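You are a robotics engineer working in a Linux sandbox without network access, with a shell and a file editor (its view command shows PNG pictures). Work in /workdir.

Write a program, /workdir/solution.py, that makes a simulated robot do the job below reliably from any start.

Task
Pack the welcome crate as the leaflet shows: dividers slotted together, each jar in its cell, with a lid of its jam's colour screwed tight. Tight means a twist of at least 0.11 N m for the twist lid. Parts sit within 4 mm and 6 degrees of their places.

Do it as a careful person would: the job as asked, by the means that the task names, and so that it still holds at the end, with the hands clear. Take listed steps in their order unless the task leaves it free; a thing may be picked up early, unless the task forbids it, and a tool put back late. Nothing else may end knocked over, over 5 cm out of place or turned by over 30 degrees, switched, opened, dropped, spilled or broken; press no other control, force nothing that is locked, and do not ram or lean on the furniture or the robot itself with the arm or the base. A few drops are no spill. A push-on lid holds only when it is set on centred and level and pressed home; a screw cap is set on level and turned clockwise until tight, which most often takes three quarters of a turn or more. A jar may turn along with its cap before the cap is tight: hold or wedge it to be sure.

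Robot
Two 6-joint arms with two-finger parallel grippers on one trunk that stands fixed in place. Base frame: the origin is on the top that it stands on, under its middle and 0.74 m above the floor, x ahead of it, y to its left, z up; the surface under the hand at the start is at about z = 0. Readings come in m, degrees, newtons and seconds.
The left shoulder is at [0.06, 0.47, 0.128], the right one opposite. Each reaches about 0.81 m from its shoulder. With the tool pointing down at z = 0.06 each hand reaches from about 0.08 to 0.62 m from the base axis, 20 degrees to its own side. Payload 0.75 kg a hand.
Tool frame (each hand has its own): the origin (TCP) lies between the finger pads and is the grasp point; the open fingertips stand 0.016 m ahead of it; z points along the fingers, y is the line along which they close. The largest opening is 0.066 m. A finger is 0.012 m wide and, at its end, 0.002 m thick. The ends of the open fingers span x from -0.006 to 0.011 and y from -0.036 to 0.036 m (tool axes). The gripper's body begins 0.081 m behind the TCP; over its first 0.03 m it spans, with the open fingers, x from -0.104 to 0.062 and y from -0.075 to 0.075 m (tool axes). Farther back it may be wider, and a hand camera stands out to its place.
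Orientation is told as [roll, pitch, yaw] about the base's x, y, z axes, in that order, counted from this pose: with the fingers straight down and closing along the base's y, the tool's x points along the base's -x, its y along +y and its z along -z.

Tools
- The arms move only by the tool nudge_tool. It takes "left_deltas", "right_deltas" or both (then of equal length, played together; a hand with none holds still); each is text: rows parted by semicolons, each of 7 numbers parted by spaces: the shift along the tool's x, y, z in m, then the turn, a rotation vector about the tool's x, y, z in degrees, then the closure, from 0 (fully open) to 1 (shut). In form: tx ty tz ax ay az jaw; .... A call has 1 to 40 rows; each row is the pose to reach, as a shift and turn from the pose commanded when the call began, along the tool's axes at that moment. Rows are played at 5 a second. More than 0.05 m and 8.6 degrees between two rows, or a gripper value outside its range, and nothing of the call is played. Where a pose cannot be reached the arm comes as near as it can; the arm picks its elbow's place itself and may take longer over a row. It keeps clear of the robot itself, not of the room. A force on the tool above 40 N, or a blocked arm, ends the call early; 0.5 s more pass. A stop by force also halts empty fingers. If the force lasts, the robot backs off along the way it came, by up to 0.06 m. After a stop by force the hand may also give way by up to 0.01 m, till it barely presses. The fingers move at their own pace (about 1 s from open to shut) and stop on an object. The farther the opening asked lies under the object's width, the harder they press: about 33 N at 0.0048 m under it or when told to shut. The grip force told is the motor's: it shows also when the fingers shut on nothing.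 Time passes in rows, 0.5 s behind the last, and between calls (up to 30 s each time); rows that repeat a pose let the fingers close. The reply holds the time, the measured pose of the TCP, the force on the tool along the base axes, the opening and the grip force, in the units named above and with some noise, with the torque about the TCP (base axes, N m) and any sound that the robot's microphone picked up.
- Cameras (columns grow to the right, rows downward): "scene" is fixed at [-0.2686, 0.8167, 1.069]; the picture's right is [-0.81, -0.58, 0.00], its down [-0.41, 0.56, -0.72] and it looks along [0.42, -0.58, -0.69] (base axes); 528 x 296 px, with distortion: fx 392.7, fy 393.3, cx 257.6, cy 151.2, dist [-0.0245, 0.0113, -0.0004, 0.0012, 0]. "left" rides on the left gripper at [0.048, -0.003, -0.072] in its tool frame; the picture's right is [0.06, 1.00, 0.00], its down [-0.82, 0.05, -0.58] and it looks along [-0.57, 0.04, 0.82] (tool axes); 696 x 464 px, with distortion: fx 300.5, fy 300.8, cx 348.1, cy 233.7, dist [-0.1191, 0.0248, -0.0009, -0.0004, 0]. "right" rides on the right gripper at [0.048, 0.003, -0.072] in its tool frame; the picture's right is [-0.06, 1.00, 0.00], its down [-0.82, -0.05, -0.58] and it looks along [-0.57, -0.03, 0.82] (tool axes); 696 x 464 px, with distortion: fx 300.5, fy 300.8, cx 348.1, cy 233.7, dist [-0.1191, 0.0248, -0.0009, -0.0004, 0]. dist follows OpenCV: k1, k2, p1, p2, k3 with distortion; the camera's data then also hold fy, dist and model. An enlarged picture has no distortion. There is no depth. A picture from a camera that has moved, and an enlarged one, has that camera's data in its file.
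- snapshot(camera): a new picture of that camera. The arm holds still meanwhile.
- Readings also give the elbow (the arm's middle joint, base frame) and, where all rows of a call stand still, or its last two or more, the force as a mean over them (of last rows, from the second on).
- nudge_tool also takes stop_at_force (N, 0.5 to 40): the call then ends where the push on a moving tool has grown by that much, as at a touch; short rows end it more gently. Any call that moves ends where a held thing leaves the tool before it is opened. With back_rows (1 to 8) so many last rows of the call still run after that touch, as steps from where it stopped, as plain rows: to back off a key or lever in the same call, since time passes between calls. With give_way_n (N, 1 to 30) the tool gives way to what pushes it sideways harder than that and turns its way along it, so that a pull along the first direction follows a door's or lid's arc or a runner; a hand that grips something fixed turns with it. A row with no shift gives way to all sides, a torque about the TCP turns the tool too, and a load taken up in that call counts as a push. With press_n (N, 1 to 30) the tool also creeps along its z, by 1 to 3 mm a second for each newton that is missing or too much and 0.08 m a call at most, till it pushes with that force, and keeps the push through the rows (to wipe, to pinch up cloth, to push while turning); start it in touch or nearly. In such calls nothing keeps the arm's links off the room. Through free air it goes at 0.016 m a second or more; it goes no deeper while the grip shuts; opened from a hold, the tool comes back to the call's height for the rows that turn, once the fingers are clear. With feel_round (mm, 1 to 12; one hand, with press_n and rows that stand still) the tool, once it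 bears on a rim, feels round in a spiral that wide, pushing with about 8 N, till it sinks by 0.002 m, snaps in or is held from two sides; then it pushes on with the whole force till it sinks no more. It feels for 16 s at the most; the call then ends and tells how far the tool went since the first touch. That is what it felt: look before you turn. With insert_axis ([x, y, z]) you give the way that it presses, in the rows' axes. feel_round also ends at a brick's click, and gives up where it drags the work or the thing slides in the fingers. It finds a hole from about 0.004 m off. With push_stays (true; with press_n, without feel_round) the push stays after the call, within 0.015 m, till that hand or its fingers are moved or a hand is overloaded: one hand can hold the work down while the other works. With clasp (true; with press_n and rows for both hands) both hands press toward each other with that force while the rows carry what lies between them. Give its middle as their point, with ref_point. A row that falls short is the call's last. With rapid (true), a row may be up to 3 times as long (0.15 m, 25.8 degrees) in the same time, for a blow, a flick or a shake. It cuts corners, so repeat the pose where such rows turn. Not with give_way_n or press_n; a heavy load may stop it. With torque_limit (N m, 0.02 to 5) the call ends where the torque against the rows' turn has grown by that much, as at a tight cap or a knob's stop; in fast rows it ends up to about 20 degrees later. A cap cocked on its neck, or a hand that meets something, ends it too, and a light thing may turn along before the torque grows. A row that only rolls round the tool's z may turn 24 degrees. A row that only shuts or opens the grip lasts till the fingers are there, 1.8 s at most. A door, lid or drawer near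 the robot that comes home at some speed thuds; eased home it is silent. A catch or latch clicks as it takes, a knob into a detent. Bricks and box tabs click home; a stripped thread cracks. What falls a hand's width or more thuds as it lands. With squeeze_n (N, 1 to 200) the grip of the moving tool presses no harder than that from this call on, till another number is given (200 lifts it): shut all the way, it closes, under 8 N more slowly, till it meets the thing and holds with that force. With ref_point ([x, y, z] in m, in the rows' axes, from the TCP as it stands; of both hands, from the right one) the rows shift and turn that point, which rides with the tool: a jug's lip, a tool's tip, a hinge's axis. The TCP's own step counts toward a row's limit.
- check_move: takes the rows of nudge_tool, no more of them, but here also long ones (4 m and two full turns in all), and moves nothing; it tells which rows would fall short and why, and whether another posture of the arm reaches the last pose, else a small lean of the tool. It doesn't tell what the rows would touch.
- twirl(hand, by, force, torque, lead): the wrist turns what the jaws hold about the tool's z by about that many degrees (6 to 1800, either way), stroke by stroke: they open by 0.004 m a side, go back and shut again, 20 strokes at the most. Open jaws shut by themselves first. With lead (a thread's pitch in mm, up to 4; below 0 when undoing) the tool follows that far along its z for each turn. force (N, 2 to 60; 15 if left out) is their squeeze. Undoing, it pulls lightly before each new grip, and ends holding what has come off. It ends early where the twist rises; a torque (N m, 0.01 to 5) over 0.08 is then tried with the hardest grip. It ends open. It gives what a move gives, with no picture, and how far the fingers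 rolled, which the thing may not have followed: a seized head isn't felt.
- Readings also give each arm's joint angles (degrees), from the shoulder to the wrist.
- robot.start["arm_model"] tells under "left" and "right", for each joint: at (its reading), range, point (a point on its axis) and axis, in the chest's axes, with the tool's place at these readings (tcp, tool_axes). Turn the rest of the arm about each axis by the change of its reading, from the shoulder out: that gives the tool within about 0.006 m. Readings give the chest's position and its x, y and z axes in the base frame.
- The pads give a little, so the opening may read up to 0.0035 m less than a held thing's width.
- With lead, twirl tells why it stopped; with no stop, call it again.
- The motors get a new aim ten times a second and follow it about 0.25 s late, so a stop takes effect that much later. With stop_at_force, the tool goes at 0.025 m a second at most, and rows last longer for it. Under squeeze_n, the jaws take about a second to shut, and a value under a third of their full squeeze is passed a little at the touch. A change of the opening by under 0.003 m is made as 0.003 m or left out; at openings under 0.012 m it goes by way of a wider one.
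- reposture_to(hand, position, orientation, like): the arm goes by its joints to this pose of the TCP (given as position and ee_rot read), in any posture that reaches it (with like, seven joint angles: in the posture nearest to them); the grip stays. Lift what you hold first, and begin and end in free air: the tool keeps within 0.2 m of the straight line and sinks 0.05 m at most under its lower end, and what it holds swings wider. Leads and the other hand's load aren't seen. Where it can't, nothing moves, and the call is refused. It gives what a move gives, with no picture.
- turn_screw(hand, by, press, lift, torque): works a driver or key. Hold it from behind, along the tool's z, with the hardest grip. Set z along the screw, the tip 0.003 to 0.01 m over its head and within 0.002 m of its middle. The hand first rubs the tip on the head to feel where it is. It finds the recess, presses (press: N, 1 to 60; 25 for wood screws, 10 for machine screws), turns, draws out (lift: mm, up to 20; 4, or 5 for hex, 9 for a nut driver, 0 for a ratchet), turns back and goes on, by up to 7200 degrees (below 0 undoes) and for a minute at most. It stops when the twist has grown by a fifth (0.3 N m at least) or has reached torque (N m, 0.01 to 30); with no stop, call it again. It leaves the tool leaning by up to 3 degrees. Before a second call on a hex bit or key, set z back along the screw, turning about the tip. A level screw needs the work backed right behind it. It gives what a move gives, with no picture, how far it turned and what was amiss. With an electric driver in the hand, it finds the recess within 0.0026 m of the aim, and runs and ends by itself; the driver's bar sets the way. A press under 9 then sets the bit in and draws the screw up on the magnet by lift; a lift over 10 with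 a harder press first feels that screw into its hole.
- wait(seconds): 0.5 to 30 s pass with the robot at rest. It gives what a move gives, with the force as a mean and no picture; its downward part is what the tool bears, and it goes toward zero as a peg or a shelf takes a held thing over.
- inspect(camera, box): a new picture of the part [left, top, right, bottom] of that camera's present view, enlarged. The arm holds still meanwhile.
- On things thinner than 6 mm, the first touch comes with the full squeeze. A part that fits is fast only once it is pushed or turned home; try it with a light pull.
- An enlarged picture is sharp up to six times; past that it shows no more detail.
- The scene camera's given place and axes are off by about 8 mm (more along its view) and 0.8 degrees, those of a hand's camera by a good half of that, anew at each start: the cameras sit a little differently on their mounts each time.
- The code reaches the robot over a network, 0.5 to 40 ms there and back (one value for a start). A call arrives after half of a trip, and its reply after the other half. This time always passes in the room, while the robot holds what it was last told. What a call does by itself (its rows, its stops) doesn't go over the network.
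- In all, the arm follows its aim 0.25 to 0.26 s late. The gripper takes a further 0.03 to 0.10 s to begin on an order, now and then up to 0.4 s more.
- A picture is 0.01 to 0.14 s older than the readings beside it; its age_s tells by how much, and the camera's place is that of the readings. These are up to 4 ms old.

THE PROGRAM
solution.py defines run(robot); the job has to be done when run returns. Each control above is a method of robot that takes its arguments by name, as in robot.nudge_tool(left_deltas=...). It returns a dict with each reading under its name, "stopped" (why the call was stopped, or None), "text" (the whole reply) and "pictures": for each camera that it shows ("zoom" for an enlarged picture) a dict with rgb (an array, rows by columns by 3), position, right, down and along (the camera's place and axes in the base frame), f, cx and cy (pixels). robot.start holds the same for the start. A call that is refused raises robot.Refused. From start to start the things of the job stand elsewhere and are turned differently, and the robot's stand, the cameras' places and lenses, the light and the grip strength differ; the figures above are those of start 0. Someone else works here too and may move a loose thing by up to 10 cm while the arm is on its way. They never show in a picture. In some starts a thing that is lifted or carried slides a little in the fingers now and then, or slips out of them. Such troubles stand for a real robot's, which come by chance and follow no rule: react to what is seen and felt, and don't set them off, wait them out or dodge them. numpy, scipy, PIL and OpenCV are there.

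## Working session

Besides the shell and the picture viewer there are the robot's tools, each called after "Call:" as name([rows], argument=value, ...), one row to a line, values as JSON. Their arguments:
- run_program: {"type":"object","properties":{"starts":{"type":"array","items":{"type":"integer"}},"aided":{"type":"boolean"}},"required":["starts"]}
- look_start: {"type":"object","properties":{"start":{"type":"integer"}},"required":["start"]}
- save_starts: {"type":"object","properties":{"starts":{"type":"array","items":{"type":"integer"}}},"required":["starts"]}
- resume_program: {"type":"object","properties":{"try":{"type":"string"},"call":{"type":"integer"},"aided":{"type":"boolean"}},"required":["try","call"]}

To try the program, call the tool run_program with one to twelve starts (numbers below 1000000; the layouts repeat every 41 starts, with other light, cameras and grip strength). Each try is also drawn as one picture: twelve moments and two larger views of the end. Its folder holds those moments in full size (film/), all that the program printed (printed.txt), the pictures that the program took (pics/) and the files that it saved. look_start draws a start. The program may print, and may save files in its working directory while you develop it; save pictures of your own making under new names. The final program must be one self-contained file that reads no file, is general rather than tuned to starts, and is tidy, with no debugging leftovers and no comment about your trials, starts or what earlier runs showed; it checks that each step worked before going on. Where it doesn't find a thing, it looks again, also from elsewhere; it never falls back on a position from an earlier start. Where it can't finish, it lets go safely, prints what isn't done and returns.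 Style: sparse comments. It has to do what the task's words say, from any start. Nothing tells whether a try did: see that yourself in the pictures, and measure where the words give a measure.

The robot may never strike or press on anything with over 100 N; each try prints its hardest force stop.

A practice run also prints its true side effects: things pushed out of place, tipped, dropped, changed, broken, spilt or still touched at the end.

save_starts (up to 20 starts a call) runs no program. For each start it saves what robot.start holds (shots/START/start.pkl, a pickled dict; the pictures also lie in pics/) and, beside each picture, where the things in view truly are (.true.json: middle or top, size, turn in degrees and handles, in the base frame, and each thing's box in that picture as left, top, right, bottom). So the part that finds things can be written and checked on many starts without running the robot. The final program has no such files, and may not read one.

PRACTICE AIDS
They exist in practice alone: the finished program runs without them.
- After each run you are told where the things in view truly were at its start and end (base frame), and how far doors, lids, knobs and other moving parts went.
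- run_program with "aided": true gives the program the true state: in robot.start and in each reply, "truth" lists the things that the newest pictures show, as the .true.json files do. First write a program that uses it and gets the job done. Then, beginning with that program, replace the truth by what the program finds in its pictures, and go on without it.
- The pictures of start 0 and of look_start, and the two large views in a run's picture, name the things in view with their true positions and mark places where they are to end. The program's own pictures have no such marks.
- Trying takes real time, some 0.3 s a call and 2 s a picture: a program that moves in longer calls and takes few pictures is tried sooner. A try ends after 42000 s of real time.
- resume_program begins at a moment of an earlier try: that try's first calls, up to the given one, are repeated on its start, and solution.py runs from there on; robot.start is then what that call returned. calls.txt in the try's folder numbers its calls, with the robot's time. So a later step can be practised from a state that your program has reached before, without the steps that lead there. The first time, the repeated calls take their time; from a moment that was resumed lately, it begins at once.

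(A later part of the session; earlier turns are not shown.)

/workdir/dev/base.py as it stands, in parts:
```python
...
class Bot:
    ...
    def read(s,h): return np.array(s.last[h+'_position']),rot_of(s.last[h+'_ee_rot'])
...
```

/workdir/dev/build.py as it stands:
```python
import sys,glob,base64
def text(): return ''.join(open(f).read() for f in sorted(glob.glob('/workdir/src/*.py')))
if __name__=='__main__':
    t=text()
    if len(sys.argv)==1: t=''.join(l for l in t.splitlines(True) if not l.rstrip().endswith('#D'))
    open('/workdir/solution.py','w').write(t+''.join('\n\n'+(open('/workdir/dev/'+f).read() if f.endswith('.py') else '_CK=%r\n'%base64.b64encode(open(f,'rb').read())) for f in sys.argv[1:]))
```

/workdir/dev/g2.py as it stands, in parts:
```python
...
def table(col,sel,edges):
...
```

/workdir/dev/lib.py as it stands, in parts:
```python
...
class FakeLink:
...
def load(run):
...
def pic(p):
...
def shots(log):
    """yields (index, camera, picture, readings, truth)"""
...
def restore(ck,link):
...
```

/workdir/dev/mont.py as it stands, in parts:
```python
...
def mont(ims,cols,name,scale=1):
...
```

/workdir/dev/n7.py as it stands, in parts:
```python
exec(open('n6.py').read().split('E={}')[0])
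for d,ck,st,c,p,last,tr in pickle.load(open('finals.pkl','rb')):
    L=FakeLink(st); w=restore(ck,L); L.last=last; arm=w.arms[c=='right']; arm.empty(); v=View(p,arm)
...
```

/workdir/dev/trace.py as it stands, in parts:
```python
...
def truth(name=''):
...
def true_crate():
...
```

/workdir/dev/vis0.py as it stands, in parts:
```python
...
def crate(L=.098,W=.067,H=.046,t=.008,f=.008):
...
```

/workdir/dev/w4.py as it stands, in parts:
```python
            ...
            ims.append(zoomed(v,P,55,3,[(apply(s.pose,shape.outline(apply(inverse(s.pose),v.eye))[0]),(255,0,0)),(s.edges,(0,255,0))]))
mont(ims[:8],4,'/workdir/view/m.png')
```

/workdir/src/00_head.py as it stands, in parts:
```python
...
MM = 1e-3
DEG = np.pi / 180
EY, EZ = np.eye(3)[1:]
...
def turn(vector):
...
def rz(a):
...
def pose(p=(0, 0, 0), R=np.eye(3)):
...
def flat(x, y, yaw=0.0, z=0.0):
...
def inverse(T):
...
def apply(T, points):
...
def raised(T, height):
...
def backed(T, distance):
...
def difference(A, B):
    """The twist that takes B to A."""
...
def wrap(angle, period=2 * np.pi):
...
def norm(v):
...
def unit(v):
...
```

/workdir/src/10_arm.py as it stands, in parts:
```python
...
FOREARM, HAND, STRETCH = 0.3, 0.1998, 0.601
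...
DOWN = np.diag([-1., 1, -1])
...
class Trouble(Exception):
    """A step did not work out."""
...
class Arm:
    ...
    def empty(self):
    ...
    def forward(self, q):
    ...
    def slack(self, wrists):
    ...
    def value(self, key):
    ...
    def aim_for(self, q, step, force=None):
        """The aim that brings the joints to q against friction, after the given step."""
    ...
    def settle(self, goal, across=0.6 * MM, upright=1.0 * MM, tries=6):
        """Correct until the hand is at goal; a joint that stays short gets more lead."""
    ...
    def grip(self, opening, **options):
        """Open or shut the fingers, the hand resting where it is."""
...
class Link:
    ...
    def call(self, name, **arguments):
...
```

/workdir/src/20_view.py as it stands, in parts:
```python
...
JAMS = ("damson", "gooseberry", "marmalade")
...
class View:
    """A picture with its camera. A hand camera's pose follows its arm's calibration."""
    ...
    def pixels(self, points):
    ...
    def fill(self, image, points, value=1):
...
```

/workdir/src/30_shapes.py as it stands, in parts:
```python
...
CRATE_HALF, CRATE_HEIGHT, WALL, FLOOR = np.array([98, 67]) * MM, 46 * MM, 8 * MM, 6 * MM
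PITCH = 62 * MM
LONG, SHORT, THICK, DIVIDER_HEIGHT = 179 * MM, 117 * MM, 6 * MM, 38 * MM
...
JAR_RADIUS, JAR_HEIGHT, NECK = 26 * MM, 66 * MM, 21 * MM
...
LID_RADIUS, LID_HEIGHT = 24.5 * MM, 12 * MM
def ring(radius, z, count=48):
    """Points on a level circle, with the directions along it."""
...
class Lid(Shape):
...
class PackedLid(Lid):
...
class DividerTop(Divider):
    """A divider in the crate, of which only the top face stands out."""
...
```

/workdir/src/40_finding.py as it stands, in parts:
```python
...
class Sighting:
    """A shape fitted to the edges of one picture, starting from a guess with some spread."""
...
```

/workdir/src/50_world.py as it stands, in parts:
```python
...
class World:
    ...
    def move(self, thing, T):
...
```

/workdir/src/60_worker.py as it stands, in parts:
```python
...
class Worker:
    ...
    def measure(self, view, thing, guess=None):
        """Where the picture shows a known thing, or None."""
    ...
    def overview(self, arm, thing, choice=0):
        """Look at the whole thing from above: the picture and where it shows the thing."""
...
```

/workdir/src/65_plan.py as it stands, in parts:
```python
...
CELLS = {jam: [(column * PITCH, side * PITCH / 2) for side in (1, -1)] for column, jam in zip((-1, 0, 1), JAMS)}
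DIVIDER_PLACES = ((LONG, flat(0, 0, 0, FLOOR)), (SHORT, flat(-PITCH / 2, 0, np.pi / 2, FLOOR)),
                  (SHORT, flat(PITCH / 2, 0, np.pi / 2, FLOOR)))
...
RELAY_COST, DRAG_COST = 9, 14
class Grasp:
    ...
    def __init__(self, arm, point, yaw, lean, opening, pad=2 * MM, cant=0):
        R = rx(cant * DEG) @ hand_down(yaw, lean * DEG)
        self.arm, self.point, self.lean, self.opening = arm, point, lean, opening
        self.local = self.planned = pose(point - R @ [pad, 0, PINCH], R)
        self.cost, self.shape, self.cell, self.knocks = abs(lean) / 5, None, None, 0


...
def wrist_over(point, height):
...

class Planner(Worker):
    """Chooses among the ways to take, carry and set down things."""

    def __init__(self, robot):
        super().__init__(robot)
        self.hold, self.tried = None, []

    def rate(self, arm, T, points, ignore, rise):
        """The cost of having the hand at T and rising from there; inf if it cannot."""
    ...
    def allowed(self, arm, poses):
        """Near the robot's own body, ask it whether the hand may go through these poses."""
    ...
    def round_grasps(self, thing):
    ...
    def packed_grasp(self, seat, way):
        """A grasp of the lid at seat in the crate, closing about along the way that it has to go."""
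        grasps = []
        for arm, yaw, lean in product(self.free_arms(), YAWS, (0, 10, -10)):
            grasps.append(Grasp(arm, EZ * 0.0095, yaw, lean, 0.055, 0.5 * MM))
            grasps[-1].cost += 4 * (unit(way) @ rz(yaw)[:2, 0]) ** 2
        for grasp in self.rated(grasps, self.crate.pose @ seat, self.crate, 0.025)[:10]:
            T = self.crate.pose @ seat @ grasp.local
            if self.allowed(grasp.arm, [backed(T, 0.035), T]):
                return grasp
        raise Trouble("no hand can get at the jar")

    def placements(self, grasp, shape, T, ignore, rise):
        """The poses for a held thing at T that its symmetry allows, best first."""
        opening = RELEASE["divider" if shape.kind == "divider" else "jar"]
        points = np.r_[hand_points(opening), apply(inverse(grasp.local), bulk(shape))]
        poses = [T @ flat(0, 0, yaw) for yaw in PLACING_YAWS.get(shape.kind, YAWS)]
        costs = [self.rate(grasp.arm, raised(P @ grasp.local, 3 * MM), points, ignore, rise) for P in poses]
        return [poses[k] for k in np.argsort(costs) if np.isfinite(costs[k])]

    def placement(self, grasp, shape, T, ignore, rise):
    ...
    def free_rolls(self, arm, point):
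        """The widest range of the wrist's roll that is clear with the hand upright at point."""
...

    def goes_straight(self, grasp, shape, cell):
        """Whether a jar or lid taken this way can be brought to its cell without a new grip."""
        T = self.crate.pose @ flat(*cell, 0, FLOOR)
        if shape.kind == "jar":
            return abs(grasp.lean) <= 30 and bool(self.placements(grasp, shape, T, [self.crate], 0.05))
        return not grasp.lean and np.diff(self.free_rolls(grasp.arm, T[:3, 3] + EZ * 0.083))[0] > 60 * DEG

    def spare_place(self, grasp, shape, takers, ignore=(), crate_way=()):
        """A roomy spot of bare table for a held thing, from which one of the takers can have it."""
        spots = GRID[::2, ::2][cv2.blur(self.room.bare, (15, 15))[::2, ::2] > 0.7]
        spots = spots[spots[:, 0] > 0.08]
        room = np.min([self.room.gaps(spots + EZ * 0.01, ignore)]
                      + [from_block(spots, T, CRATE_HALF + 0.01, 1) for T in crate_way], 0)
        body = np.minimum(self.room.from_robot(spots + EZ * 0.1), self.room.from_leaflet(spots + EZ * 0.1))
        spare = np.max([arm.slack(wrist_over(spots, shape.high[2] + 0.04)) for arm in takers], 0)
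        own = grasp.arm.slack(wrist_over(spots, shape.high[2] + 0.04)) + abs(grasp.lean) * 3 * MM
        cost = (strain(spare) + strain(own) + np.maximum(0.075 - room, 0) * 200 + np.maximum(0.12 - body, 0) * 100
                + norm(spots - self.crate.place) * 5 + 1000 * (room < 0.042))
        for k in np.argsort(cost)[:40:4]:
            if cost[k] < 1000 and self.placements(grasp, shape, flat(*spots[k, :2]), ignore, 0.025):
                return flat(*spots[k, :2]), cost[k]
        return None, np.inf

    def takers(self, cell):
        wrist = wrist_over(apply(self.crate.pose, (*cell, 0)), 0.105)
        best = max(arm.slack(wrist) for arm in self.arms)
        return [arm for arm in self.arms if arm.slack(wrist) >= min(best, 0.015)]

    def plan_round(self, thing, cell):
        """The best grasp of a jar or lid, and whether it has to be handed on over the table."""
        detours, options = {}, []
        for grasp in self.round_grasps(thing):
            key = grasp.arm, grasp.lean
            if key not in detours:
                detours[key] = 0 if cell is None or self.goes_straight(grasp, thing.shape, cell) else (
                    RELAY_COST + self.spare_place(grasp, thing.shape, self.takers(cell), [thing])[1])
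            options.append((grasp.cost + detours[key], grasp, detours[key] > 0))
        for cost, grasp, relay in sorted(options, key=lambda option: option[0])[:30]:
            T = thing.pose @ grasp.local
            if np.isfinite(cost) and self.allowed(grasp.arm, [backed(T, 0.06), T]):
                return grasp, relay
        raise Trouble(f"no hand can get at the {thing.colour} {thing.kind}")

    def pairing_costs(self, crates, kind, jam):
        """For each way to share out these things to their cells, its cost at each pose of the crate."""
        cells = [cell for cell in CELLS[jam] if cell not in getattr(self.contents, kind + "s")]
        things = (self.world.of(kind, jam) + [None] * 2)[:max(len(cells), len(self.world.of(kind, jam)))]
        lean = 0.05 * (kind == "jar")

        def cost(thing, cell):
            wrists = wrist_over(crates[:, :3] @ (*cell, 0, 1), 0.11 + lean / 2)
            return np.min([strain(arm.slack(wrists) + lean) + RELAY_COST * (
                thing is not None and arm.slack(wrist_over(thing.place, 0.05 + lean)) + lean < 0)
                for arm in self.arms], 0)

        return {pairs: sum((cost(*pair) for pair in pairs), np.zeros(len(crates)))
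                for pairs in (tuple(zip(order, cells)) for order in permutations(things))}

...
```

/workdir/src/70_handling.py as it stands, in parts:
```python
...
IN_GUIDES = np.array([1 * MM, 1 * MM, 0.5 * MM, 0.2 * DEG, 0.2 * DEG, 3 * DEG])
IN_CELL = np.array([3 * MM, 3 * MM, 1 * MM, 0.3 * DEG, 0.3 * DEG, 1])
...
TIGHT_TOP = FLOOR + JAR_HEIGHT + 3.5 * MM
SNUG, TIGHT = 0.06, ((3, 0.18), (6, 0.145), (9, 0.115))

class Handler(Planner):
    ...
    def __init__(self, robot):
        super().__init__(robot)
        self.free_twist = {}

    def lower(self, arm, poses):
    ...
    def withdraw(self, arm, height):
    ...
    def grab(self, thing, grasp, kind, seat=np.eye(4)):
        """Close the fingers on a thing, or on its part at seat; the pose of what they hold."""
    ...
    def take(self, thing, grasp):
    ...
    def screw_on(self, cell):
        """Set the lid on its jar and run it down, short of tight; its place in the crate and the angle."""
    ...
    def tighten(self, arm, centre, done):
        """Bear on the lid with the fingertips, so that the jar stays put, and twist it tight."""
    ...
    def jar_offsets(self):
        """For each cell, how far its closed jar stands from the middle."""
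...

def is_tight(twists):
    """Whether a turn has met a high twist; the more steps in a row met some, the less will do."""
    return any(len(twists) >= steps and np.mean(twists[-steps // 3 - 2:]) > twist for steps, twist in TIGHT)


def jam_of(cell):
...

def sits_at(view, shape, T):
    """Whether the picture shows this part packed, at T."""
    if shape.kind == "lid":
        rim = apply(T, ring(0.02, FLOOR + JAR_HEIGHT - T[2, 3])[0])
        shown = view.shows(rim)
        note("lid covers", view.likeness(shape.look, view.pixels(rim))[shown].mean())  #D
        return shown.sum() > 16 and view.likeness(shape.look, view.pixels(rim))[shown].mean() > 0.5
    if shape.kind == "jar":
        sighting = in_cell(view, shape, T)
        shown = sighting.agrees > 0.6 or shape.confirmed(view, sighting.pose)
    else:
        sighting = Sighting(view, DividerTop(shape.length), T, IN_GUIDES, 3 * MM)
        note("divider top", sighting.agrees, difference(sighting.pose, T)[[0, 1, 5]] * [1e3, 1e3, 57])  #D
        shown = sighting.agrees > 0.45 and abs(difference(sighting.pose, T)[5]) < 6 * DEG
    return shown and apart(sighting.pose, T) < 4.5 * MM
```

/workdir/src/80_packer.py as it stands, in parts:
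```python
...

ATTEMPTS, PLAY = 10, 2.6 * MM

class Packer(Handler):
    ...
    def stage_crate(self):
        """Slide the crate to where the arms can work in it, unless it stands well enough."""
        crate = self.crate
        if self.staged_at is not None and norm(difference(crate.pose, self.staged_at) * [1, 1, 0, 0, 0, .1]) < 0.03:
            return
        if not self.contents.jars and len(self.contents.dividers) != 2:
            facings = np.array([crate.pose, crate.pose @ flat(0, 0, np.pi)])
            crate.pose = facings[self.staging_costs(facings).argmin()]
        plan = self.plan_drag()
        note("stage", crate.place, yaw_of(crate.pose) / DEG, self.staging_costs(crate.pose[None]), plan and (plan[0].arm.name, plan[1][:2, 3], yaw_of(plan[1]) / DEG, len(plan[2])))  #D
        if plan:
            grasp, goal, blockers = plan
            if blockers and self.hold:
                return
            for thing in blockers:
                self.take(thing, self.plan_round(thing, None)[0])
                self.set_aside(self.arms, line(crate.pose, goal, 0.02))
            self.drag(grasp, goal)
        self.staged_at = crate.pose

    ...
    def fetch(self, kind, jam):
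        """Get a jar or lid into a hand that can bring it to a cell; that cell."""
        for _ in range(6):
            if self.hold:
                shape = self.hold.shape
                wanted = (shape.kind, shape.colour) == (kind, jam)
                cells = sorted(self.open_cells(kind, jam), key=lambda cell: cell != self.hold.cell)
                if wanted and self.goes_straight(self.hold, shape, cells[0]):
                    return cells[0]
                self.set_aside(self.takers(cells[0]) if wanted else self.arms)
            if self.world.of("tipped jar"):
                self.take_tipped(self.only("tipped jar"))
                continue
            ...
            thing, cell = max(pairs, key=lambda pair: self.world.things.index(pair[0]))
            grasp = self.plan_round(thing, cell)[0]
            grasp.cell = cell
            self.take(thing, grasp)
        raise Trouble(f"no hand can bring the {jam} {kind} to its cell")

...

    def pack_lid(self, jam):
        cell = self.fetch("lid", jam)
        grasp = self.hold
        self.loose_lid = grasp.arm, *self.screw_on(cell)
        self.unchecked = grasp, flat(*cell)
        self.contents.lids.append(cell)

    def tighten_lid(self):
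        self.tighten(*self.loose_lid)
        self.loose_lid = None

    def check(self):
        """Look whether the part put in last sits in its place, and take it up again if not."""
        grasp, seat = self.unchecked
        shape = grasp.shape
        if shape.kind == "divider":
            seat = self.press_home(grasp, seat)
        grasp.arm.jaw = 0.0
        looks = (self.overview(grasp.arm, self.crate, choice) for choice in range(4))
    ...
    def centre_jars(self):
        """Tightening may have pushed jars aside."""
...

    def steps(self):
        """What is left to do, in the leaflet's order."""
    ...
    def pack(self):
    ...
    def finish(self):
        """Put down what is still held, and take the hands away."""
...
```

```bash
cd /workdir/dev && cat lib.py | head -60; cat > y5.py <<'EOF'
from lib import *
out=[]
for d in sorted(glob.glob('/workdir/runs/03[249]_*')+glob.glob('/workdir/runs/04[46]_*')):
    if 'packed' not in open(d+'/printed.txt').read(): continue
    log=load(d)
    cks=sorted(glob.glob(d+'/ck*.ck'),key=lambda f:int(f.split('/ck')[1][:-3]))
    i,c,p,last,tr=list(shots(log))[-1]
    out.append((d,cks[-1],log[0][2],c,pic(p),last,tr))
pickle.dump(out,open('finals.pkl','wb')); print(len(out))
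EOF
python y5.py
cat > y6.py <<'EOF'
from lib import *
note=lambda *a:None
ims=[];R=[]
for d,ck,st,c,p,last,tr in pickle.load(open('finals.pkl','rb')):
    L=FakeLink(st); w=restore(ck,L); L.last=last; arm=w.arms[c=='right']; arm.empty(); v=View(p,arm)
    C=w.measure(v,w.crate); t=[t for t in tr if 'crate' in t['name']][0]; Ct=flat(*t['centre'][:2],t['yaw']*DEG)
    if C is None: continue
    if Ct[:2,0]@C[:2,0]<0: Ct=Ct@flat(0,0,np.pi)
    mask=v.clear.copy()
    for jam in JAMS:
        for cell in CELLS[jam]:
            seat=C@flat(*cell,0,TIGHT_TOP-LID_HEIGHT)
            s=Sighting(v,PackedLid(jam),seat,IN_CELL*[1,1,.3,1,1,1],5*MM)
            T=flat(*s.pose[:2,3]) if s.agrees>.5 else flat(*seat[:2,3])
            v.fill(mask,apply(T,np.r_[ring(JAR_RADIUS,.044,24)[0],ring(JAR_RADIUS,.054,24)[0],ring(LID_RADIUS,TIGHT_TOP,24)[0]]),0)
    im=cv2.resize(v.rgb,None,fx=2,fy=2); big=0
    for _,place in DIVIDER_PLACES[1:]:
        T=C@place; tt=[x for x in tr if 'short' in x['name'] and norm(apply(inverse(Ct),x['centre'])[:2]-place[:2,3])<.01]
        if not tt: continue
        true=wrap((tt[0]['yaw']-t['yaw'])*DEG,np.pi/2)/DEG
        S=[Sighting(v,DividerTop(SHORT),T,IN_GUIDES*[1,1,1,1,1,2],2*MM,T@flat(0,0,a*DEG),mask) for a in (0,-4,4)]
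        s=max(S,key=lambda s:s.agrees*s.seen); y=difference(s.pose,T)[5]/DEG
        R.append((true,y,s.agrees,s.seen,s.doubt[5]/DEG))
        if abs(y-true)>1.5 or abs(true)>2.5: print(d[-12:],true,[(round(difference(s.pose,T)[5]/DEG,1),round(s.agrees,2),round(s.seen,2)) for s in S].__repr__().replace('np.float64','')); big=1
        if s.agrees:
            for q in v.pixels(apply(s.pose,s.points)): cv2.circle(im,tuple(np.int32(q*2+.5)),1,(0,255,255),-1)
    if big:
        m=np.int32(v.pixels(apply(C,[[0,0,.05]]))[0]*2); im=np.pad(im,((300,300),(300,300),(0,0))); ims.append(im[m[1]+100:m[1]+500,m[0]+40:m[0]+560])
R=np.array(R); e=R[:,1]-R[:,0]
print(len(R),'err',np.percentile(abs(e),[50,90,99]),'agrees',np.percentile(R[:,2],[0,5,25,50]),'seen',np.percentile(R[:,3],[0,5,50]),'doubt',np.percentile(R[:,4],[50,95,100]))
mont(ims[:9],3,'/workdir/view/m.png')
EOF
python y6.py
```

```text
import sys,glob,pickle,json
sys.path.insert(0,'/workdir/dev')
for _f in sorted(glob.glob('/workdir/src/*.py')): exec(compile(open(_f).read(),_f,'exec'))
from mont import mont
np.set_printoptions(precision=2,suppress=True,linewidth=170)
class FakeLink:
    def __init__(s,start): s.start=s.last=start
def start(s): return pickle.load(open(f'/workdir/shots/{s}/start.pkl','rb'))
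import os
def load(run):
    run=run if os.path.isdir(run) else '/workdir/runs/'+run
    log=pickle.load(open(run+'/log.pkl','rb')); files=sorted(glob.glob(run+'/pics/*.png'),key=lambda f:(int(os.path.basename(f).split('_')[0]),f))
    for c,p in log[0][2]['pictures'].items(): p['rgb']=cv2.imread(run+f'/pics/000_{c}.png')[...,::-1].copy()
    rest=[f for f in files if not os.path.basename(f).startswith('000_')]; k=0
    for n,a,r in log[1:]:
        for c,p in r.get('pictures',{}).items():
            p['file']=rest[k]; k+=1
    return log
def pic(p):
    if 'rgb' not in p: p=dict(p,rgb=cv2.imread(p['file'])[...,::-1].copy())
    return p
def shots(log):
    """yields (index, camera, picture, readings, truth)"""
    last=log[0][2]
    for i,(n,a,r) in enumerate(log):
        if 'left_position' in r: last=r
        if i and r.get('pictures'): yield i,a.get('camera'),list(r['pictures'].values())[0],last,r.get('truth')
def overlay(im,v,s,col=(255,0,0)):
    P=s.shape.outline(apply(inverse(s.pose),v.eye))[0]
    for q in v.pixels(apply(s.pose,P)): cv2.circle(im,tuple(np.round(q).astype(int)),0,col,-1)
    return im
import zlib,io
def restore(ck,link):
    u=pickle.Unpickler(io.BytesIO(zlib.decompress(open(ck,'rb').read()))); u.persistent_load=lambda k: link if k=='link' else globals()[k]
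    w=u.load()
    for a in w.arms:
        if len(a.calibration)<len(CALIBRATION_SPREAD): a.calibration=np.r_[a.calibration,np.zeros(len(CALIBRATION_SPREAD)-len(a.calibration))]; w.world.slopes={}
    return w
def crop(im,c,r,k):
    c=np.round(c).astype(int); p=cv2.copyMakeBorder(im,r,r,r,r,0)[max(c[1],0):c[1]+2*r,max(c[0],0):c[0]+2*r]
    return cv2.resize(p,None,fx=k,fy=k,interpolation=cv2.INTER_CUBIC)
def zoomed(v,centre,r,k,sets):
    c=np.round(v.pixels(centre)).astype(int); im=crop(v.rgb,c,r,k)
    for P,col in sets:
        if P.shape[1]==3: P=v.pixels(P)
        for q in (P-c+r+.5)*k-.5: cv2.circle(im,tuple(np.round(q).astype(int)),1,col,-1)
    return im
def note(*a): pass
Faulty=Packer
45
/032_start31 -3.000000000000004 [((-3.0), (0.61), (0.85)), ((-3.0), (0.59), (0.85)), ((4.7), (0.35), (0.84))]
s/032_start9 4.999999999999995 [((4.0), (0.76), (0.92)), ((-0.7), (0.32), (0.94)), ((4.0), (0.76), (0.92))]
s/032_start9 3.000000000000017 [((3.1), (0.59), (0.88)), ((0.3), (0.35), (0.83)), ((3.1), (0.61), (0.87))]
/034_start51 3.000000000000004 [((2.2), (0.69), (0.73)), ((1.6), (0.73), (0.74)), ((2.2), (0.67), (0.74))]
039_start519 -3.000000000000017 [((-3.3), (0.78), (0.89)), ((-3.3), (0.78), (0.89)), ((4.3), (0.33), (0.85))]
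039_start552 -4.000000000000005 [((-3.1), (0.94), (0.88)), ((-3.1), (0.94), (0.88)), ((-3.0), (0.92), (0.87))]
039_start558 4.000000000000005 [((2.7), (0.66), (0.85)), ((2.7), (0.67), (0.85)), ((2.7), (0.65), (0.85))]
044_start210 -0.9999999999999887 [((1.7), (0.55), (0.2)), ((1.7), (0.55), (0.2)), ((1.7), (0.55), (0.2))]
90 err [0.36 0.96 1.63] agrees [0.5  0.6  0.7  0.74] seen [0.2  0.37 0.88] doubt [0.16 0.85 2.68]
```

View /workdir/view/m.png

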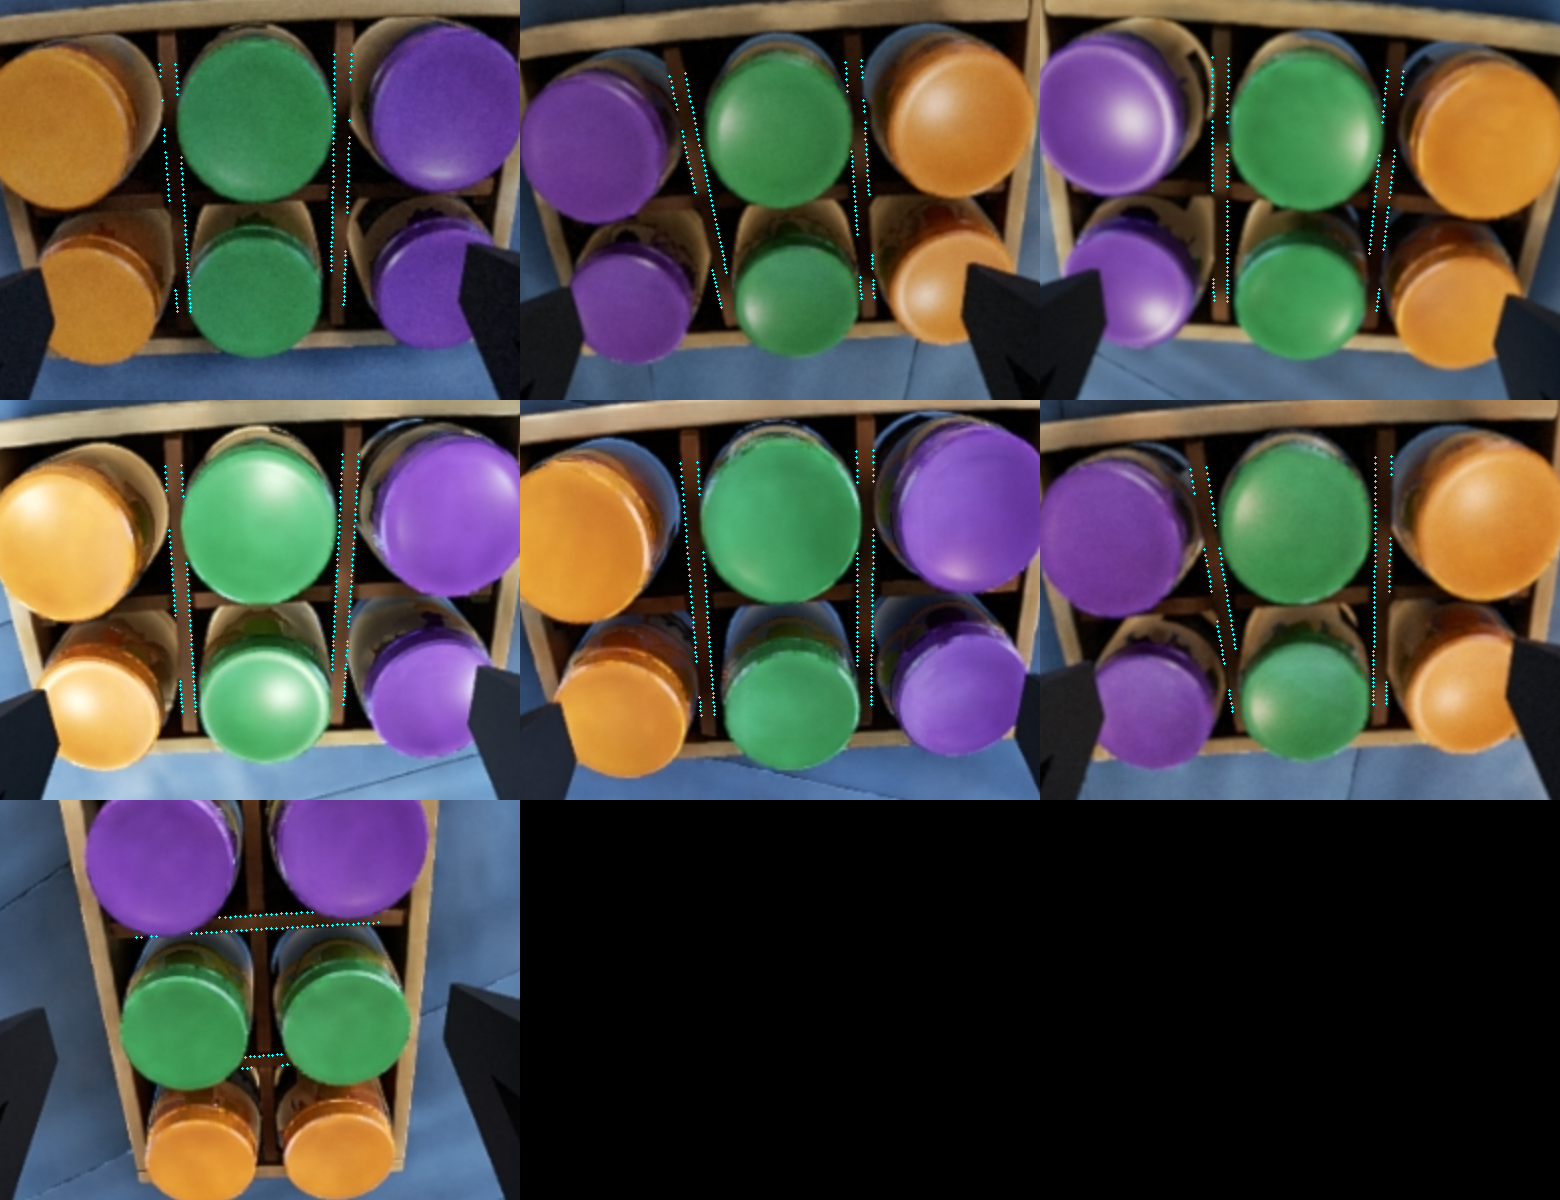

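```bash
cd /workdir && cat > dev/ed2.py <<'EOF'
import glob
def find(a):
    hits=[f for f in glob.glob('/workdir/src/*.py') if a in open(f).read()]
    assert len(hits)==1 and open(hits[0]).read().count(a)==1,(a,hits)
    return hits[0],open(hits[0]).read()
def sub(a,b):
    f,s=find(a); open(f,'w').write(s.replace(a,b))
def between(a,b,new):
    f,s=find(a); i=s.index(a); j=s.index(b,i); open(f,'w').write(s[:i]+new+s[j:])
EOF
grep -n "goes_straight\|loose_lid\|plan_round\|jar_offsets\|centre_jar" src/*.py dev/r3.py | cut -c1-140
cat > /tmp/t3.py <<'EOF'
import sys; sys.path.insert(0,'/workdir/dev')
from ed2 import *
sub('''class Planner(Worker):''','''def stretch(arm, T):
    """The cost of fine work at T: a nearly straight arm moves in jerks and misreads forces."""
    return 26 * np.clip(1 - arm.slack(backed(T, HAND)[:3, 3]) / 0.03, 0, 1)


class Planner(Worker):''')
sub('''        self.cost, self.shape, self.cell, self.knocks = abs(lean) / 5, None, None, 0
''','''        self.cost, self.shape, self.cell, self.relay, self.knocks = abs(lean) / 5, None, None, False, 0
''')
sub('''            grasps[-1].cost += 4 * (unit(way) @ rz(yaw)[:2, 0]) ** 2
''','''            grasps[-1].cost += 4 * (unit(way) @ rz(yaw)[:2, 0]) ** 2
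            grasps[-1].cost += stretch(arm, raised(self.crate.pose @ seat @ grasps[-1].local, 0.025))
''')
sub('''        costs = [self.rate(grasp.arm, raised(P @ grasp.local, 3 * MM), points, ignore, rise) for P in poses]
''','''        costs = [self.rate(grasp.arm, raised(P @ grasp.local, 3 * MM), points, ignore, rise)
                 + stretch(grasp.arm, raised(P @ grasp.local, rise)) for P in poses]
''')
between('''    def goes_straight(''','''    def spare_place(''','''    def over_lid(self, cell):
        return pose(apply(self.crate.pose, (*cell, 0.105)), DOWN)

    def delivery_cost(self, grasp, shape, cell):
        """The cost of bringing a jar or lid taken this way to its cell; inf if that needs a new grip."""
        T = self.crate.pose @ flat(*cell, 0, FLOOR)
        if shape.kind == "jar" and abs(grasp.lean) <= 30:
            for P in self.placements(grasp, shape, T, [self.crate], 0.05)[:1]:
                return stretch(grasp.arm, raised(P @ grasp.local, 0.05))
        elif not grasp.lean and np.diff(self.free_rolls(grasp.arm, T[:3, 3] + EZ * 0.083))[0] > 60 * DEG:
            costs = {arm: stretch(arm, self.over_lid(cell)) for arm in self.arms}
            return costs[grasp.arm] - min(costs.values())
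        return np.inf

''')
sub('''        wrist = wrist_over(apply(self.crate.pose, (*cell, 0)), 0.105)
        best = max(arm.slack(wrist) for arm in self.arms)
        return [arm for arm in self.arms if arm.slack(wrist) >= min(best, 0.015)]
''','''        """The arms that can work in this cell, the one more at ease first."""
        costs = {arm: stretch(arm, self.over_lid(cell)) for arm in self.arms}
        return [arm for arm in sorted(costs, key=costs.get) if costs[arm] < min(costs.values()) + RELAY_COST]
''')
between('''    def plan_round(''','''    def pairing_costs(''','''    def plan_round(self, thing, cell=None):
        """The best grasp of a jar or lid, which may have to be handed on over the table."""
        ways, grasps = {}, self.round_grasps(thing)
        for grasp in grasps if cell else ():
            key = grasp.arm, grasp.lean
            if key not in ways:
                direct = self.delivery_cost(grasp, thing.shape, cell)
                ways[key] = direct, np.inf if direct < RELAY_COST else (
                    RELAY_COST + self.spare_place(grasp, thing.shape, self.takers(cell), [thing])[1])
            grasp.cost += min(ways[key])
            grasp.cell, grasp.relay = cell, ways[key][1] < ways[key][0]
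        for grasp in sorted(grasps, key=lambda grasp: grasp.cost)[:30]:
            T = thing.pose @ grasp.local
            if np.isfinite(grasp.cost) and self.allowed(grasp.arm, [backed(T, 0.06), T]):
                return grasp
        raise Trouble(f"no hand can get at the {thing.colour} {thing.kind}")

''')
sub("self.plan_round(thing, None)[0]","self.plan_round(thing)")
sub('''            grasp = self.plan_round(thing, cell)[0]
            grasp.cell = cell
            self.take(thing, grasp)
''','''            self.take(thing, self.plan_round(thing, cell))
''')
sub('''                if wanted and self.goes_straight(self.hold, shape, cells[0]):
                    return cells[0]
''','''                direct = wanted and (turns > 2 or not self.hold.relay)
                if direct and np.isfinite(self.delivery_cost(self.hold, shape, cells[0])):
                    return cells[0]
''')
sub('''to a cell; that cell."""
        for _ in range(6):''','''to a cell; that cell."""
        for turns in range(6):''')
EOF
python /tmp/t3.py; grep -n -A14 "^class PackedLid" src/30_shapes.py
```

```text
src/65_plan.py:149:    def goes_straight(self, grasp, shape, cell):
src/65_plan.py:177:    def plan_round(self, thing, cell):
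src/65_plan.py:183:                detours[key] = 0 if cell is None or self.goes_straight(grasp, thing.shape, cell) else (
src/70_handling.py:426:    def jar_offsets(self):
src/70_handling.py:442:    def centre_jar(self, cell, offset):
src/80_packer.py:13:        self.staged_at, self.loose_lid, self.unchecked = None, None, None
src/80_packer.py:53:                self.take(thing, self.plan_round(thing, None)[0])
src/80_packer.py:71:                if wanted and self.goes_straight(self.hold, shape, cells[0]):
src/80_packer.py:80:            grasp = self.plan_round(thing, cell)[0]
src/80_packer.py:93:        self.loose_lid = grasp.arm, *self.screw_on(cell)
src/80_packer.py:98:        self.tighten(*self.loose_lid)
src/80_packer.py:99:        self.loose_lid = None
src/80_packer.py:119:    def centre_jars(self):
src/80_packer.py:122:            strays = [(cell, offset) for cell, offset in self.jar_offsets().items() if norm(offset) > PLAY]
src/80_packer.py:127:                self.centre_jar(*stray)
src/80_packer.py:132:        steps = [("tightening the lid", self.tighten_lid)] * bool(self.loose_lid)
src/80_packer.py:138:        return steps + [("centring the jars", self.centre_jars)] * (not self.centred)
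99:class PackedLid(Lid):
100-    def __init__(self, colour):
101-        super().__init__(colour)
102-        self.edge = self.look
103-
104-
105-class Jar(Shape):
106-    """An open jar, known by the patch of jam inside its bright rim."""
107-    kind, ground, level, size, grain, period = "jar", "glass", 62 * MM, 35 * MM, 1 * MM, 0
108-    inward, outward, least, edge = (1.5, 4, 8), (1, 2), 0.4, "rim"
109-    low, high = np.array([[-22, -22, 0], [22, 22, 66]]) * MM
110-
111-    def __init__(self, colour):
112-        self.colour = colour
113-
```

```bash
cd /workdir && cat > /tmp/t4.py <<'EOF'
import sys; sys.path.insert(0,'/workdir/dev')
from ed2 import *
between('''    def jar_offsets(self):''','''def is_tight(''','''    def find_lid(self, arm, cell):
        """Where in the crate the lid on this cell's jar lies; None if it is not there."""
        arm.jaw, centre = 0.0, None
        for choice in range(4):
            view, crate = self.overview(arm, self.crate, choice)
            offset = lid_offset(view, crate, cell, 0.5)
            if offset is not None:
                return np.r_[cell + offset, 0]
            if sits_at(view, Lid(jam_of(cell)), crate @ flat(*cell)):
                centre = np.r_[cell, 0]
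        return centre

    def measure_packing(self):
        """How far each closed jar is from the middle of its cell, and how far each short divider is turned."""
        arm = min(self.arms, key=lambda arm: (arm in self.parked, norm(arm.shoulder - self.crate.place)))
        arm.jaw, offsets, skews = 0.0, {}, {}
        for choice in range(4):
            view, crate = self.overview(arm, self.crate, choice)
            clear = view.clear.copy()
            for cell in self.contents.lids:
                offset = lid_offset(view, crate, cell, 0.6 - 0.05 * choice)
                if offset is not None:
                    offsets.setdefault(cell, offset)
                view.fill(clear, apply(crate @ flat(*cell + offsets.get(cell, np.zeros(2))), JAR_TOP), 0)
            for _, place in DIVIDER_PLACES[1:]:
                skew = divider_skew(view, crate @ place, clear)
                if skew is not None:
                    skews.setdefault(np.sign(place[0, 3]), skew)
            note("offsets", *[offsets[cell] * 1e3 if cell in offsets else None for cell in sorted(self.contents.lids)], np.array(list(skews.items())) * [1, 57.3] if skews else None, true_crate())  #D
            if len(offsets) == len(self.contents.lids) and (len(skews) == 2 or choice == 3):
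                return offsets, skews
        raise Trouble("not every lid shows in its place")

    def slide_jar(self, cell, offset, goal):
        """Move a closed jar by its lid, from one offset in its cell to another."""
        seat = flat(*cell + offset, 0, TIGHT_TOP - LID_HEIGHT)
        grasp = self.packed_grasp(seat, goal - offset)
        T = self.grab(self.crate, grasp, "lid", seat)
        grasp.arm.settle(T @ flat(*goal - offset) @ grasp.local)
        note("centred", grasp.arm.name, grasp.lean, difference(grasp.arm.hand, T @ flat(*goal - offset) @ grasp.local)[:3] * 1e3, "F", grasp.arm.value("force"))  #D
        grasp.arm.grip(grasp.opening)
        self.withdraw(grasp.arm, 0.025)


''')
sub('''def sits_at(view, shape, T):''','''def lid_offset(view, crate, cell, agreement):
    seat = crate @ flat(*cell, 0, TIGHT_TOP - LID_HEIGHT)
    sighting = Sighting(view, PackedLid(jam_of(cell)), seat, IN_CELL * [1, 1, 0.3, 1, 1, 1], 5 * MM)
    if sighting.agrees > agreement and sighting.seen > 0.5:
        return apply(inverse(seat), sighting.pose[:3, 3])[:2]
    return None


def divider_skew(view, T, clear):
    sightings = [Sighting(view, DividerTop(SHORT), T, IN_GUIDES, 2 * MM, T @ flat(0, 0, yaw * DEG), clear)
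                 for yaw in (0, -4, 4, -7, 7)]
    best = max(sightings, key=lambda sighting: sighting.agrees * sighting.seen)
    return difference(best.pose, T)[5] if best.agrees > 0.5 and best.doubt[5] < 0.6 * DEG else None


def sits_at(view, shape, T):''')
sub('''SNUG, TIGHT =''','''JAR_TOP = np.r_[ring(JAR_RADIUS, 0.044)[0], ring(JAR_RADIUS, 0.054)[0], ring(LID_RADIUS, TIGHT_TOP)[0]]
SNUG, TIGHT =''')
sub("ATTEMPTS, PLAY = 10, 2.6 * MM","ATTEMPTS, PLAY, SKEW = 10, 2.6 * MM, 3.3 * DEG")
between('''    def centre_jars(self):''','''    def steps(self):''','''    def centre_jars(self):
        """Tightening may have pushed jars aside. A skewed divider is pushed straight with a middle jar."""
        for _ in range(3):
            offsets, skews = self.measure_packing()
            goals = {cell: np.zeros(2) for cell, offset in offsets.items() if norm(offset) > PLAY}
            for side, skew in skews.items():
                if abs(skew) > SKEW:
                    goals[0, side * np.sign(skew) * PITCH / 2] = np.array([side * 1.2 * MM, 0])
            self.centred = not goals
            if self.centred:
                return
            for cell, goal in goals.items():
                self.slide_jar(cell, offsets[cell], goal)
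        raise Trouble("a jar or divider does not stay in its place")

''')
between('''    def pack_lid(self, jam):''','''    def check(self):''','''    def pack_lid(self, jam):
        cell = self.fetch("lid", jam)
        grasp = self.hold
        self.just_screwed = grasp.arm, *self.screw_on(cell)
        self.loose_lid, self.unchecked = cell, (grasp, flat(*cell))
        self.contents.lids.append(cell)

    def tighten_lid(self):
        """Go on with the hand that set the lid on; if that fails, look again, with the hands in turn."""
        start, self.just_screwed = self.just_screwed, None
        if not start:
            arm = max(self.takers(self.loose_lid), key=lambda arm: arm in self.parked)
            start = arm, self.find_lid(arm, self.loose_lid), 180 * DEG
        if start[1] is not None:
            self.tighten(*start)
        self.loose_lid = None

''')
sub("        self.staged_at, self.loose_lid, self.unchecked = None, None, None\n","        self.staged_at = self.loose_lid = self.just_screwed = self.unchecked = None\n")
sub("        self.free_twist = {}\n","        self.free_twist = dict.fromkeys(self.arms, 0.08)\n")
EOF
python /tmp/t4.py && python dev/build.py && python dev/lint.py
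cat > dev/r4.py <<'EOF'
def run(robot):
    p = restore(robot)
    for a in p.arms: a.aim, a.adrift = a.forward(a.aim_for(a.q, np.zeros(6))), True; a.empty(); p.free_twist.setdefault(a, .08)
    p.parked = set(); p.hold = p.unchecked = p.loose_lid = p.just_screwed = None; p.centred = False
    p.link.call('snapshot', camera='scene')
    c = truth('crate')[0]; T = flat(*c['centre'][:2], c['yaw'] * DEG)
    d = truth('damson')[0]
    if apply(inverse(T), d['centre'])[0] > 0: T = T @ flat(0, 0, np.pi)
    p.world.move(p.crate, T); p.staged_at = T
    cells = sum(CELLS.values(), []); p.contents.jars = list(cells)
    p.contents.lids = [k for k in cells if any(norm(apply(inverse(T), l['centre'])[:2] - k) < .01 for l in truth('lid'))]
    if len(p.contents.lids) == 1:
        p.loose_lid = p.contents.lids[0]
    else: p.contents.lids = list(cells)
    p.pack(); p.finish(); print(p.steps())
EOF
ls runs/046_start132/*.ck runs/046_start136/*.ck | tr '\n' ' '; grep "=====" runs/046_start136/notes.txt | grep lid | head -3; python dev/build.py r4.py trace.py runs/046_start132/ck906.ck
```

```text
unused top run 2420
unused local confirmed view 627
unused local confirmed T 627
unused local outline eye 748
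longest [(112, 1461), (113, 1180), (114, 1123), (114, 1635), (114, 1710), (115, 1568), (115, 1698), (116, 2278), (117, 909), (117, 2268), (118, 1562), (119, 1700)]
runs/046_start132/ck154.ck runs/046_start132/ck219.ck runs/046_start132/ck283.ck runs/046_start132/ck322.ck runs/046_start132/ck330.ck runs/046_start132/ck373.ck runs/046_start132/ck409.ck runs/046_start132/ck44.ck runs/046_start132/ck451.ck runs/046_start132/ck493.ck runs/046_start132/ck528.ck runs/046_start132/ck584.ck runs/046_start132/ck677.ck runs/046_start132/ck734.ck runs/046_start132/ck796.ck runs/046_start132/ck848.ck runs/046_start132/ck906.ck runs/046_start132/ck925.ck runs/046_start132/ck999.ck runs/046_start136/ck174.ck runs/046_start136/ck233.ck runs/046_start136/ck289.ck runs/046_start136/ck326.ck runs/046_start136/ck388.ck runs/046_start136/ck44.ck runs/046_start136/ck457.ck runs/046_start136/ck497.ck runs/046_start136/ck537.ck runs/046_start136/ck605.ck runs/046_start136/ck661.ck runs/046_start136/ck720.ck runs/046_start136/ck778.ck runs/046_start136/ck835.ck runs/046_start136/ck891.ck runs/046_start136/ck984.ck [605] ===== damson lid t 874.7
[643] ===== tightening the lid t 927.9
[661] ===== damson lid t 952.5
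```

Call:
resume_program(try="045_start132", call=997, aided=true)

```text
start 132: the program ran to its end; ended at 1388 s after 41 calls; force stops 0; side effects: none; picture: runs/048_start132/film.png
truly, at the start (base frame, m): welcome crate middle [0.328, 0.058, 0.023], turned -172.0 degrees; long divider middle [0.517, -0.236, 0.027], turned -118.0 degrees; short divider middle [0.481, -0.218, 0.027], turned -118.0 degrees; short divider middle [0.446, -0.199, 0.027], turned -118.0 degrees; small damson jam jar middle [0.222, 0.438, 0.033], turned 95.0 degrees; small damson jam jar middle [0.27, 0.252, 0.033], turned -52.0 degrees; small gooseberry jam jar middle [0.18, 0.299, 0.033], turned -119.0 degrees; small gooseberry jam jar middle [0.115, 0.103, 0.033], turned -143.0 degrees; small marmalade jar middle [0.206, 0.534, 0.033], turned -117.0 degrees; small marmalade jar middle [0.3, 0.346, 0.033], turned -150.0 degrees; twist lid middle [0.34, -0.108, 0.006], turned 159.0 degrees; twist lid middle [0.092, 0.006, 0.006], turned 155.0 degrees; twist lid middle [0.123, -0.147, 0.006], turned 50.0 degrees; twist lid middle [0.174, -0.013, 0.006], turned -174.0 degrees; twist lid middle [0.22, -0.431, 0.006], turned -68.0 degrees; twist lid middle [0.221, -0.295, 0.006], turned 52.0 degrees
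truly, at the end (base frame, m): welcome crate middle [0.317, 0.001, 0.023], turned -174.0 degrees; long divider middle [0.317, 0.0, 0.025], turned -173.0 degrees; short divider middle [0.347, 0.004, 0.025], turned 95.0 degrees; short divider middle [0.286, -0.003, 0.025], turned -81.0 degrees; small damson jam jar middle [0.383, -0.024, 0.039], turned -155.0 degrees; small damson jam jar middle [0.376, 0.038, 0.039], turned -79.0 degrees; small gooseberry jam jar middle [0.315, 0.031, 0.039], turned 169.0 degrees; small gooseberry jam jar middle [0.32, -0.031, 0.039], turned -130.0 degrees; small marmalade jar middle [0.259, -0.038, 0.039], turned 139.0 degrees; small marmalade jar middle [0.251, 0.025, 0.039], turned 151.0 degrees; twist lid middle [0.383, -0.024, 0.069], turned -76.0 degrees; twist lid middle [0.376, 0.038, 0.069], turned -11.0 degrees; twist lid middle [0.32, -0.031, 0.069], turned -110.0 degrees; twist lid middle [0.315, 0.031, 0.069], turned 34.0 degrees; twist lid middle [0.259, -0.038, 0.069], turned -177.0 degrees; twist lid middle [0.251, 0.025, 0.069], turned -83.0 degrees
[]
```

```bash
cd /workdir && cut -c1-260 runs/048_start132/notes.txt; python dev/build.py r4.py trace.py runs/046_start136/ck605.ck
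```

```text
[1] ===== centring the jars t 1340.9
[11] measure crate 1.00 0.54 [ 2.53 -0.44  0.05] -0.6845506262018392 doubt [0.14 0.06 0.05]
[11] offsets [-0.2  -0.02] [-0.4  0.2] [-0.7   0.73] [ 0.53 -0.44] [ 1.23 -1.67] [0.17 0.1 ] [[-1.   -2.11]
 [ 1.    3.42]] TRUE der(0,0,25 y0 t1) der(-31,-1,25 y-1) der(31,-0,25 y5) jar(-63,31,39) jar(-63,-32,39) jar(-1,-31,39) jar(-1,30,39) jar(62,32,39) jar(63,-32,39) lid(-63,31,69) lid(-63,-32,69) lid(-1,30,69) lid(-1,-31,69) lid(62,32,69) lid(63,-32,69)
[14] measure crate 0.96 0.40 [ 0.33 -0.21 -0.08] -0.02051245948599532 doubt [0.13 0.07 0.07]
[18] measure crate 0.98 0.32 [0.4  0.07 0.15] 0.01092739426774233 doubt [0.19 0.07 0.06]
[19]   lower [-0.2  -0.52 -0.49] Fz 4.4
[20]   lower [-0.18 -0.63 -0.19] Fz 5.6
[21]   lower [-0.48 -0.85 -2.49] Fz 5.4
[27] grab lid right 0 [ 0.92  0.48 -5.38] width 46.5
[33] centred right 0 [-0.21  0.86  4.81] F [-6.2, -7.9, 15.1]
[39] measure crate 1.00 0.49 [-0.33 -0.34 -0.24] 0.03235580473146816 doubt [0.13 0.13 0.06]
[39] offsets [-0.18 -0.13] [-0.46  0.33] [-0.87  0.63] [ 0.77 -0.1 ] [ 1.22 -1.67] [0.16 0.21] [[-1.   -2.07]
 [ 1.    2.  ]] TRUE der(0,1,25 y1) der(-30,0,25 y-1) der(31,1,25 y3) jar(-63,32,39) jar(-63,-31,39) jar(-1,-30,39) jar(0,32,39) jar(62,33,39) jar(63,-31,39) lid(-63,32,69) lid(-63,-31,69) lid(0,32,69) lid(-1,-30,69) lid(62,33,69) lid(63,-31,69)
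[39] done TRUE der(0,1,25 y1) der(-30,0,25 y-1) der(31,1,25 y3) jar(-63,32,39) jar(-63,-31,39) jar(-1,-30,39) jar(0,32,39) jar(62,33,39) jar(63,-31,39) lid(-63,32,69) lid(-63,-31,69) lid(0,32,69) lid(-1,-30,69) lid(62,33,69) lid(63,-31,69)
```

Call:
resume_program(try="045_start136", call=698, aided=true)

```text
start 136: the program ran to its end; ended at 1634 s after 465 calls; force stops 1, the hardest at 40 N; side effects: none; picture: runs/049_start136/film.png
truly, at the start (base frame, m): welcome crate middle [0.34, -0.175, 0.023], turned 90.0 degrees; long divider middle [0.488, -0.362, 0.027], turned -61.0 degrees; short divider middle [0.453, -0.381, 0.027], turned -61.0 degrees; short divider middle [0.418, -0.401, 0.027], turned -61.0 degrees; small damson jam jar middle [0.429, 0.273, 0.033], turned -156.0 degrees; small damson jam jar middle [0.261, 0.018, 0.033], turned 112.0 degrees; small gooseberry jam jar middle [0.209, 0.308, 0.033], turned -2.0 degrees; small gooseberry jam jar middle [0.152, 0.051, 0.033], turned 16.0 degrees; small marmalade jar middle [0.369, 0.439, 0.033], turned 89.0 degrees; small marmalade jar middle [0.323, 0.127, 0.033], turned -82.0 degrees; twist lid middle [0.066, -0.115, 0.006], turned 81.0 degrees; twist lid middle [0.238, -0.408, 0.006], turned -19.0 degrees; twist lid middle [0.589, -0.288, 0.006], turned 43.0 degrees; twist lid middle [0.077, -0.242, 0.006], turned -29.0 degrees; twist lid middle [0.197, -0.106, 0.006], turned -128.0 degrees; twist lid middle [0.485, 0.037, 0.006], turned 59.0 degrees
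truly, at the end (base frame, m): welcome crate middle [0.322, -0.04, 0.023], turned 90.0 degrees; long divider middle [0.321, -0.039, 0.025], turned 90.0 degrees; short divider middle [0.322, -0.008, 0.025], turned 3.0 degrees; short divider middle [0.322, -0.071, 0.025], turned 2.0 degrees; small damson jam jar middle [0.353, 0.022, 0.039], turned 53.0 degrees; small damson jam jar middle [0.29, 0.022, 0.039], turned 101.0 degrees; small gooseberry jam jar middle [0.291, -0.039, 0.039], turned -30.0 degrees; small gooseberry jam jar middle [0.353, -0.041, 0.039], turned -14.0 degrees; small marmalade jar middle [0.352, -0.099, 0.039], turned -144.0 degrees; small marmalade jar middle [0.292, -0.104, 0.039], turned 49.0 degrees; twist lid middle [0.353, 0.022, 0.069], turned 167.0 degrees; twist lid middle [0.29, 0.022, 0.069], turned -136.0 degrees; twist lid middle [0.353, -0.041, 0.069], turned -70.0 degrees; twist lid middle [0.291, -0.039, 0.069], turned 125.0 degrees; twist lid middle [0.292, -0.104, 0.069], turned 118.0 degrees; twist lid middle [0.352, -0.099, 0.069], turned -141.0 degrees
damson lid: the damson lid does not show where it was
[]
```

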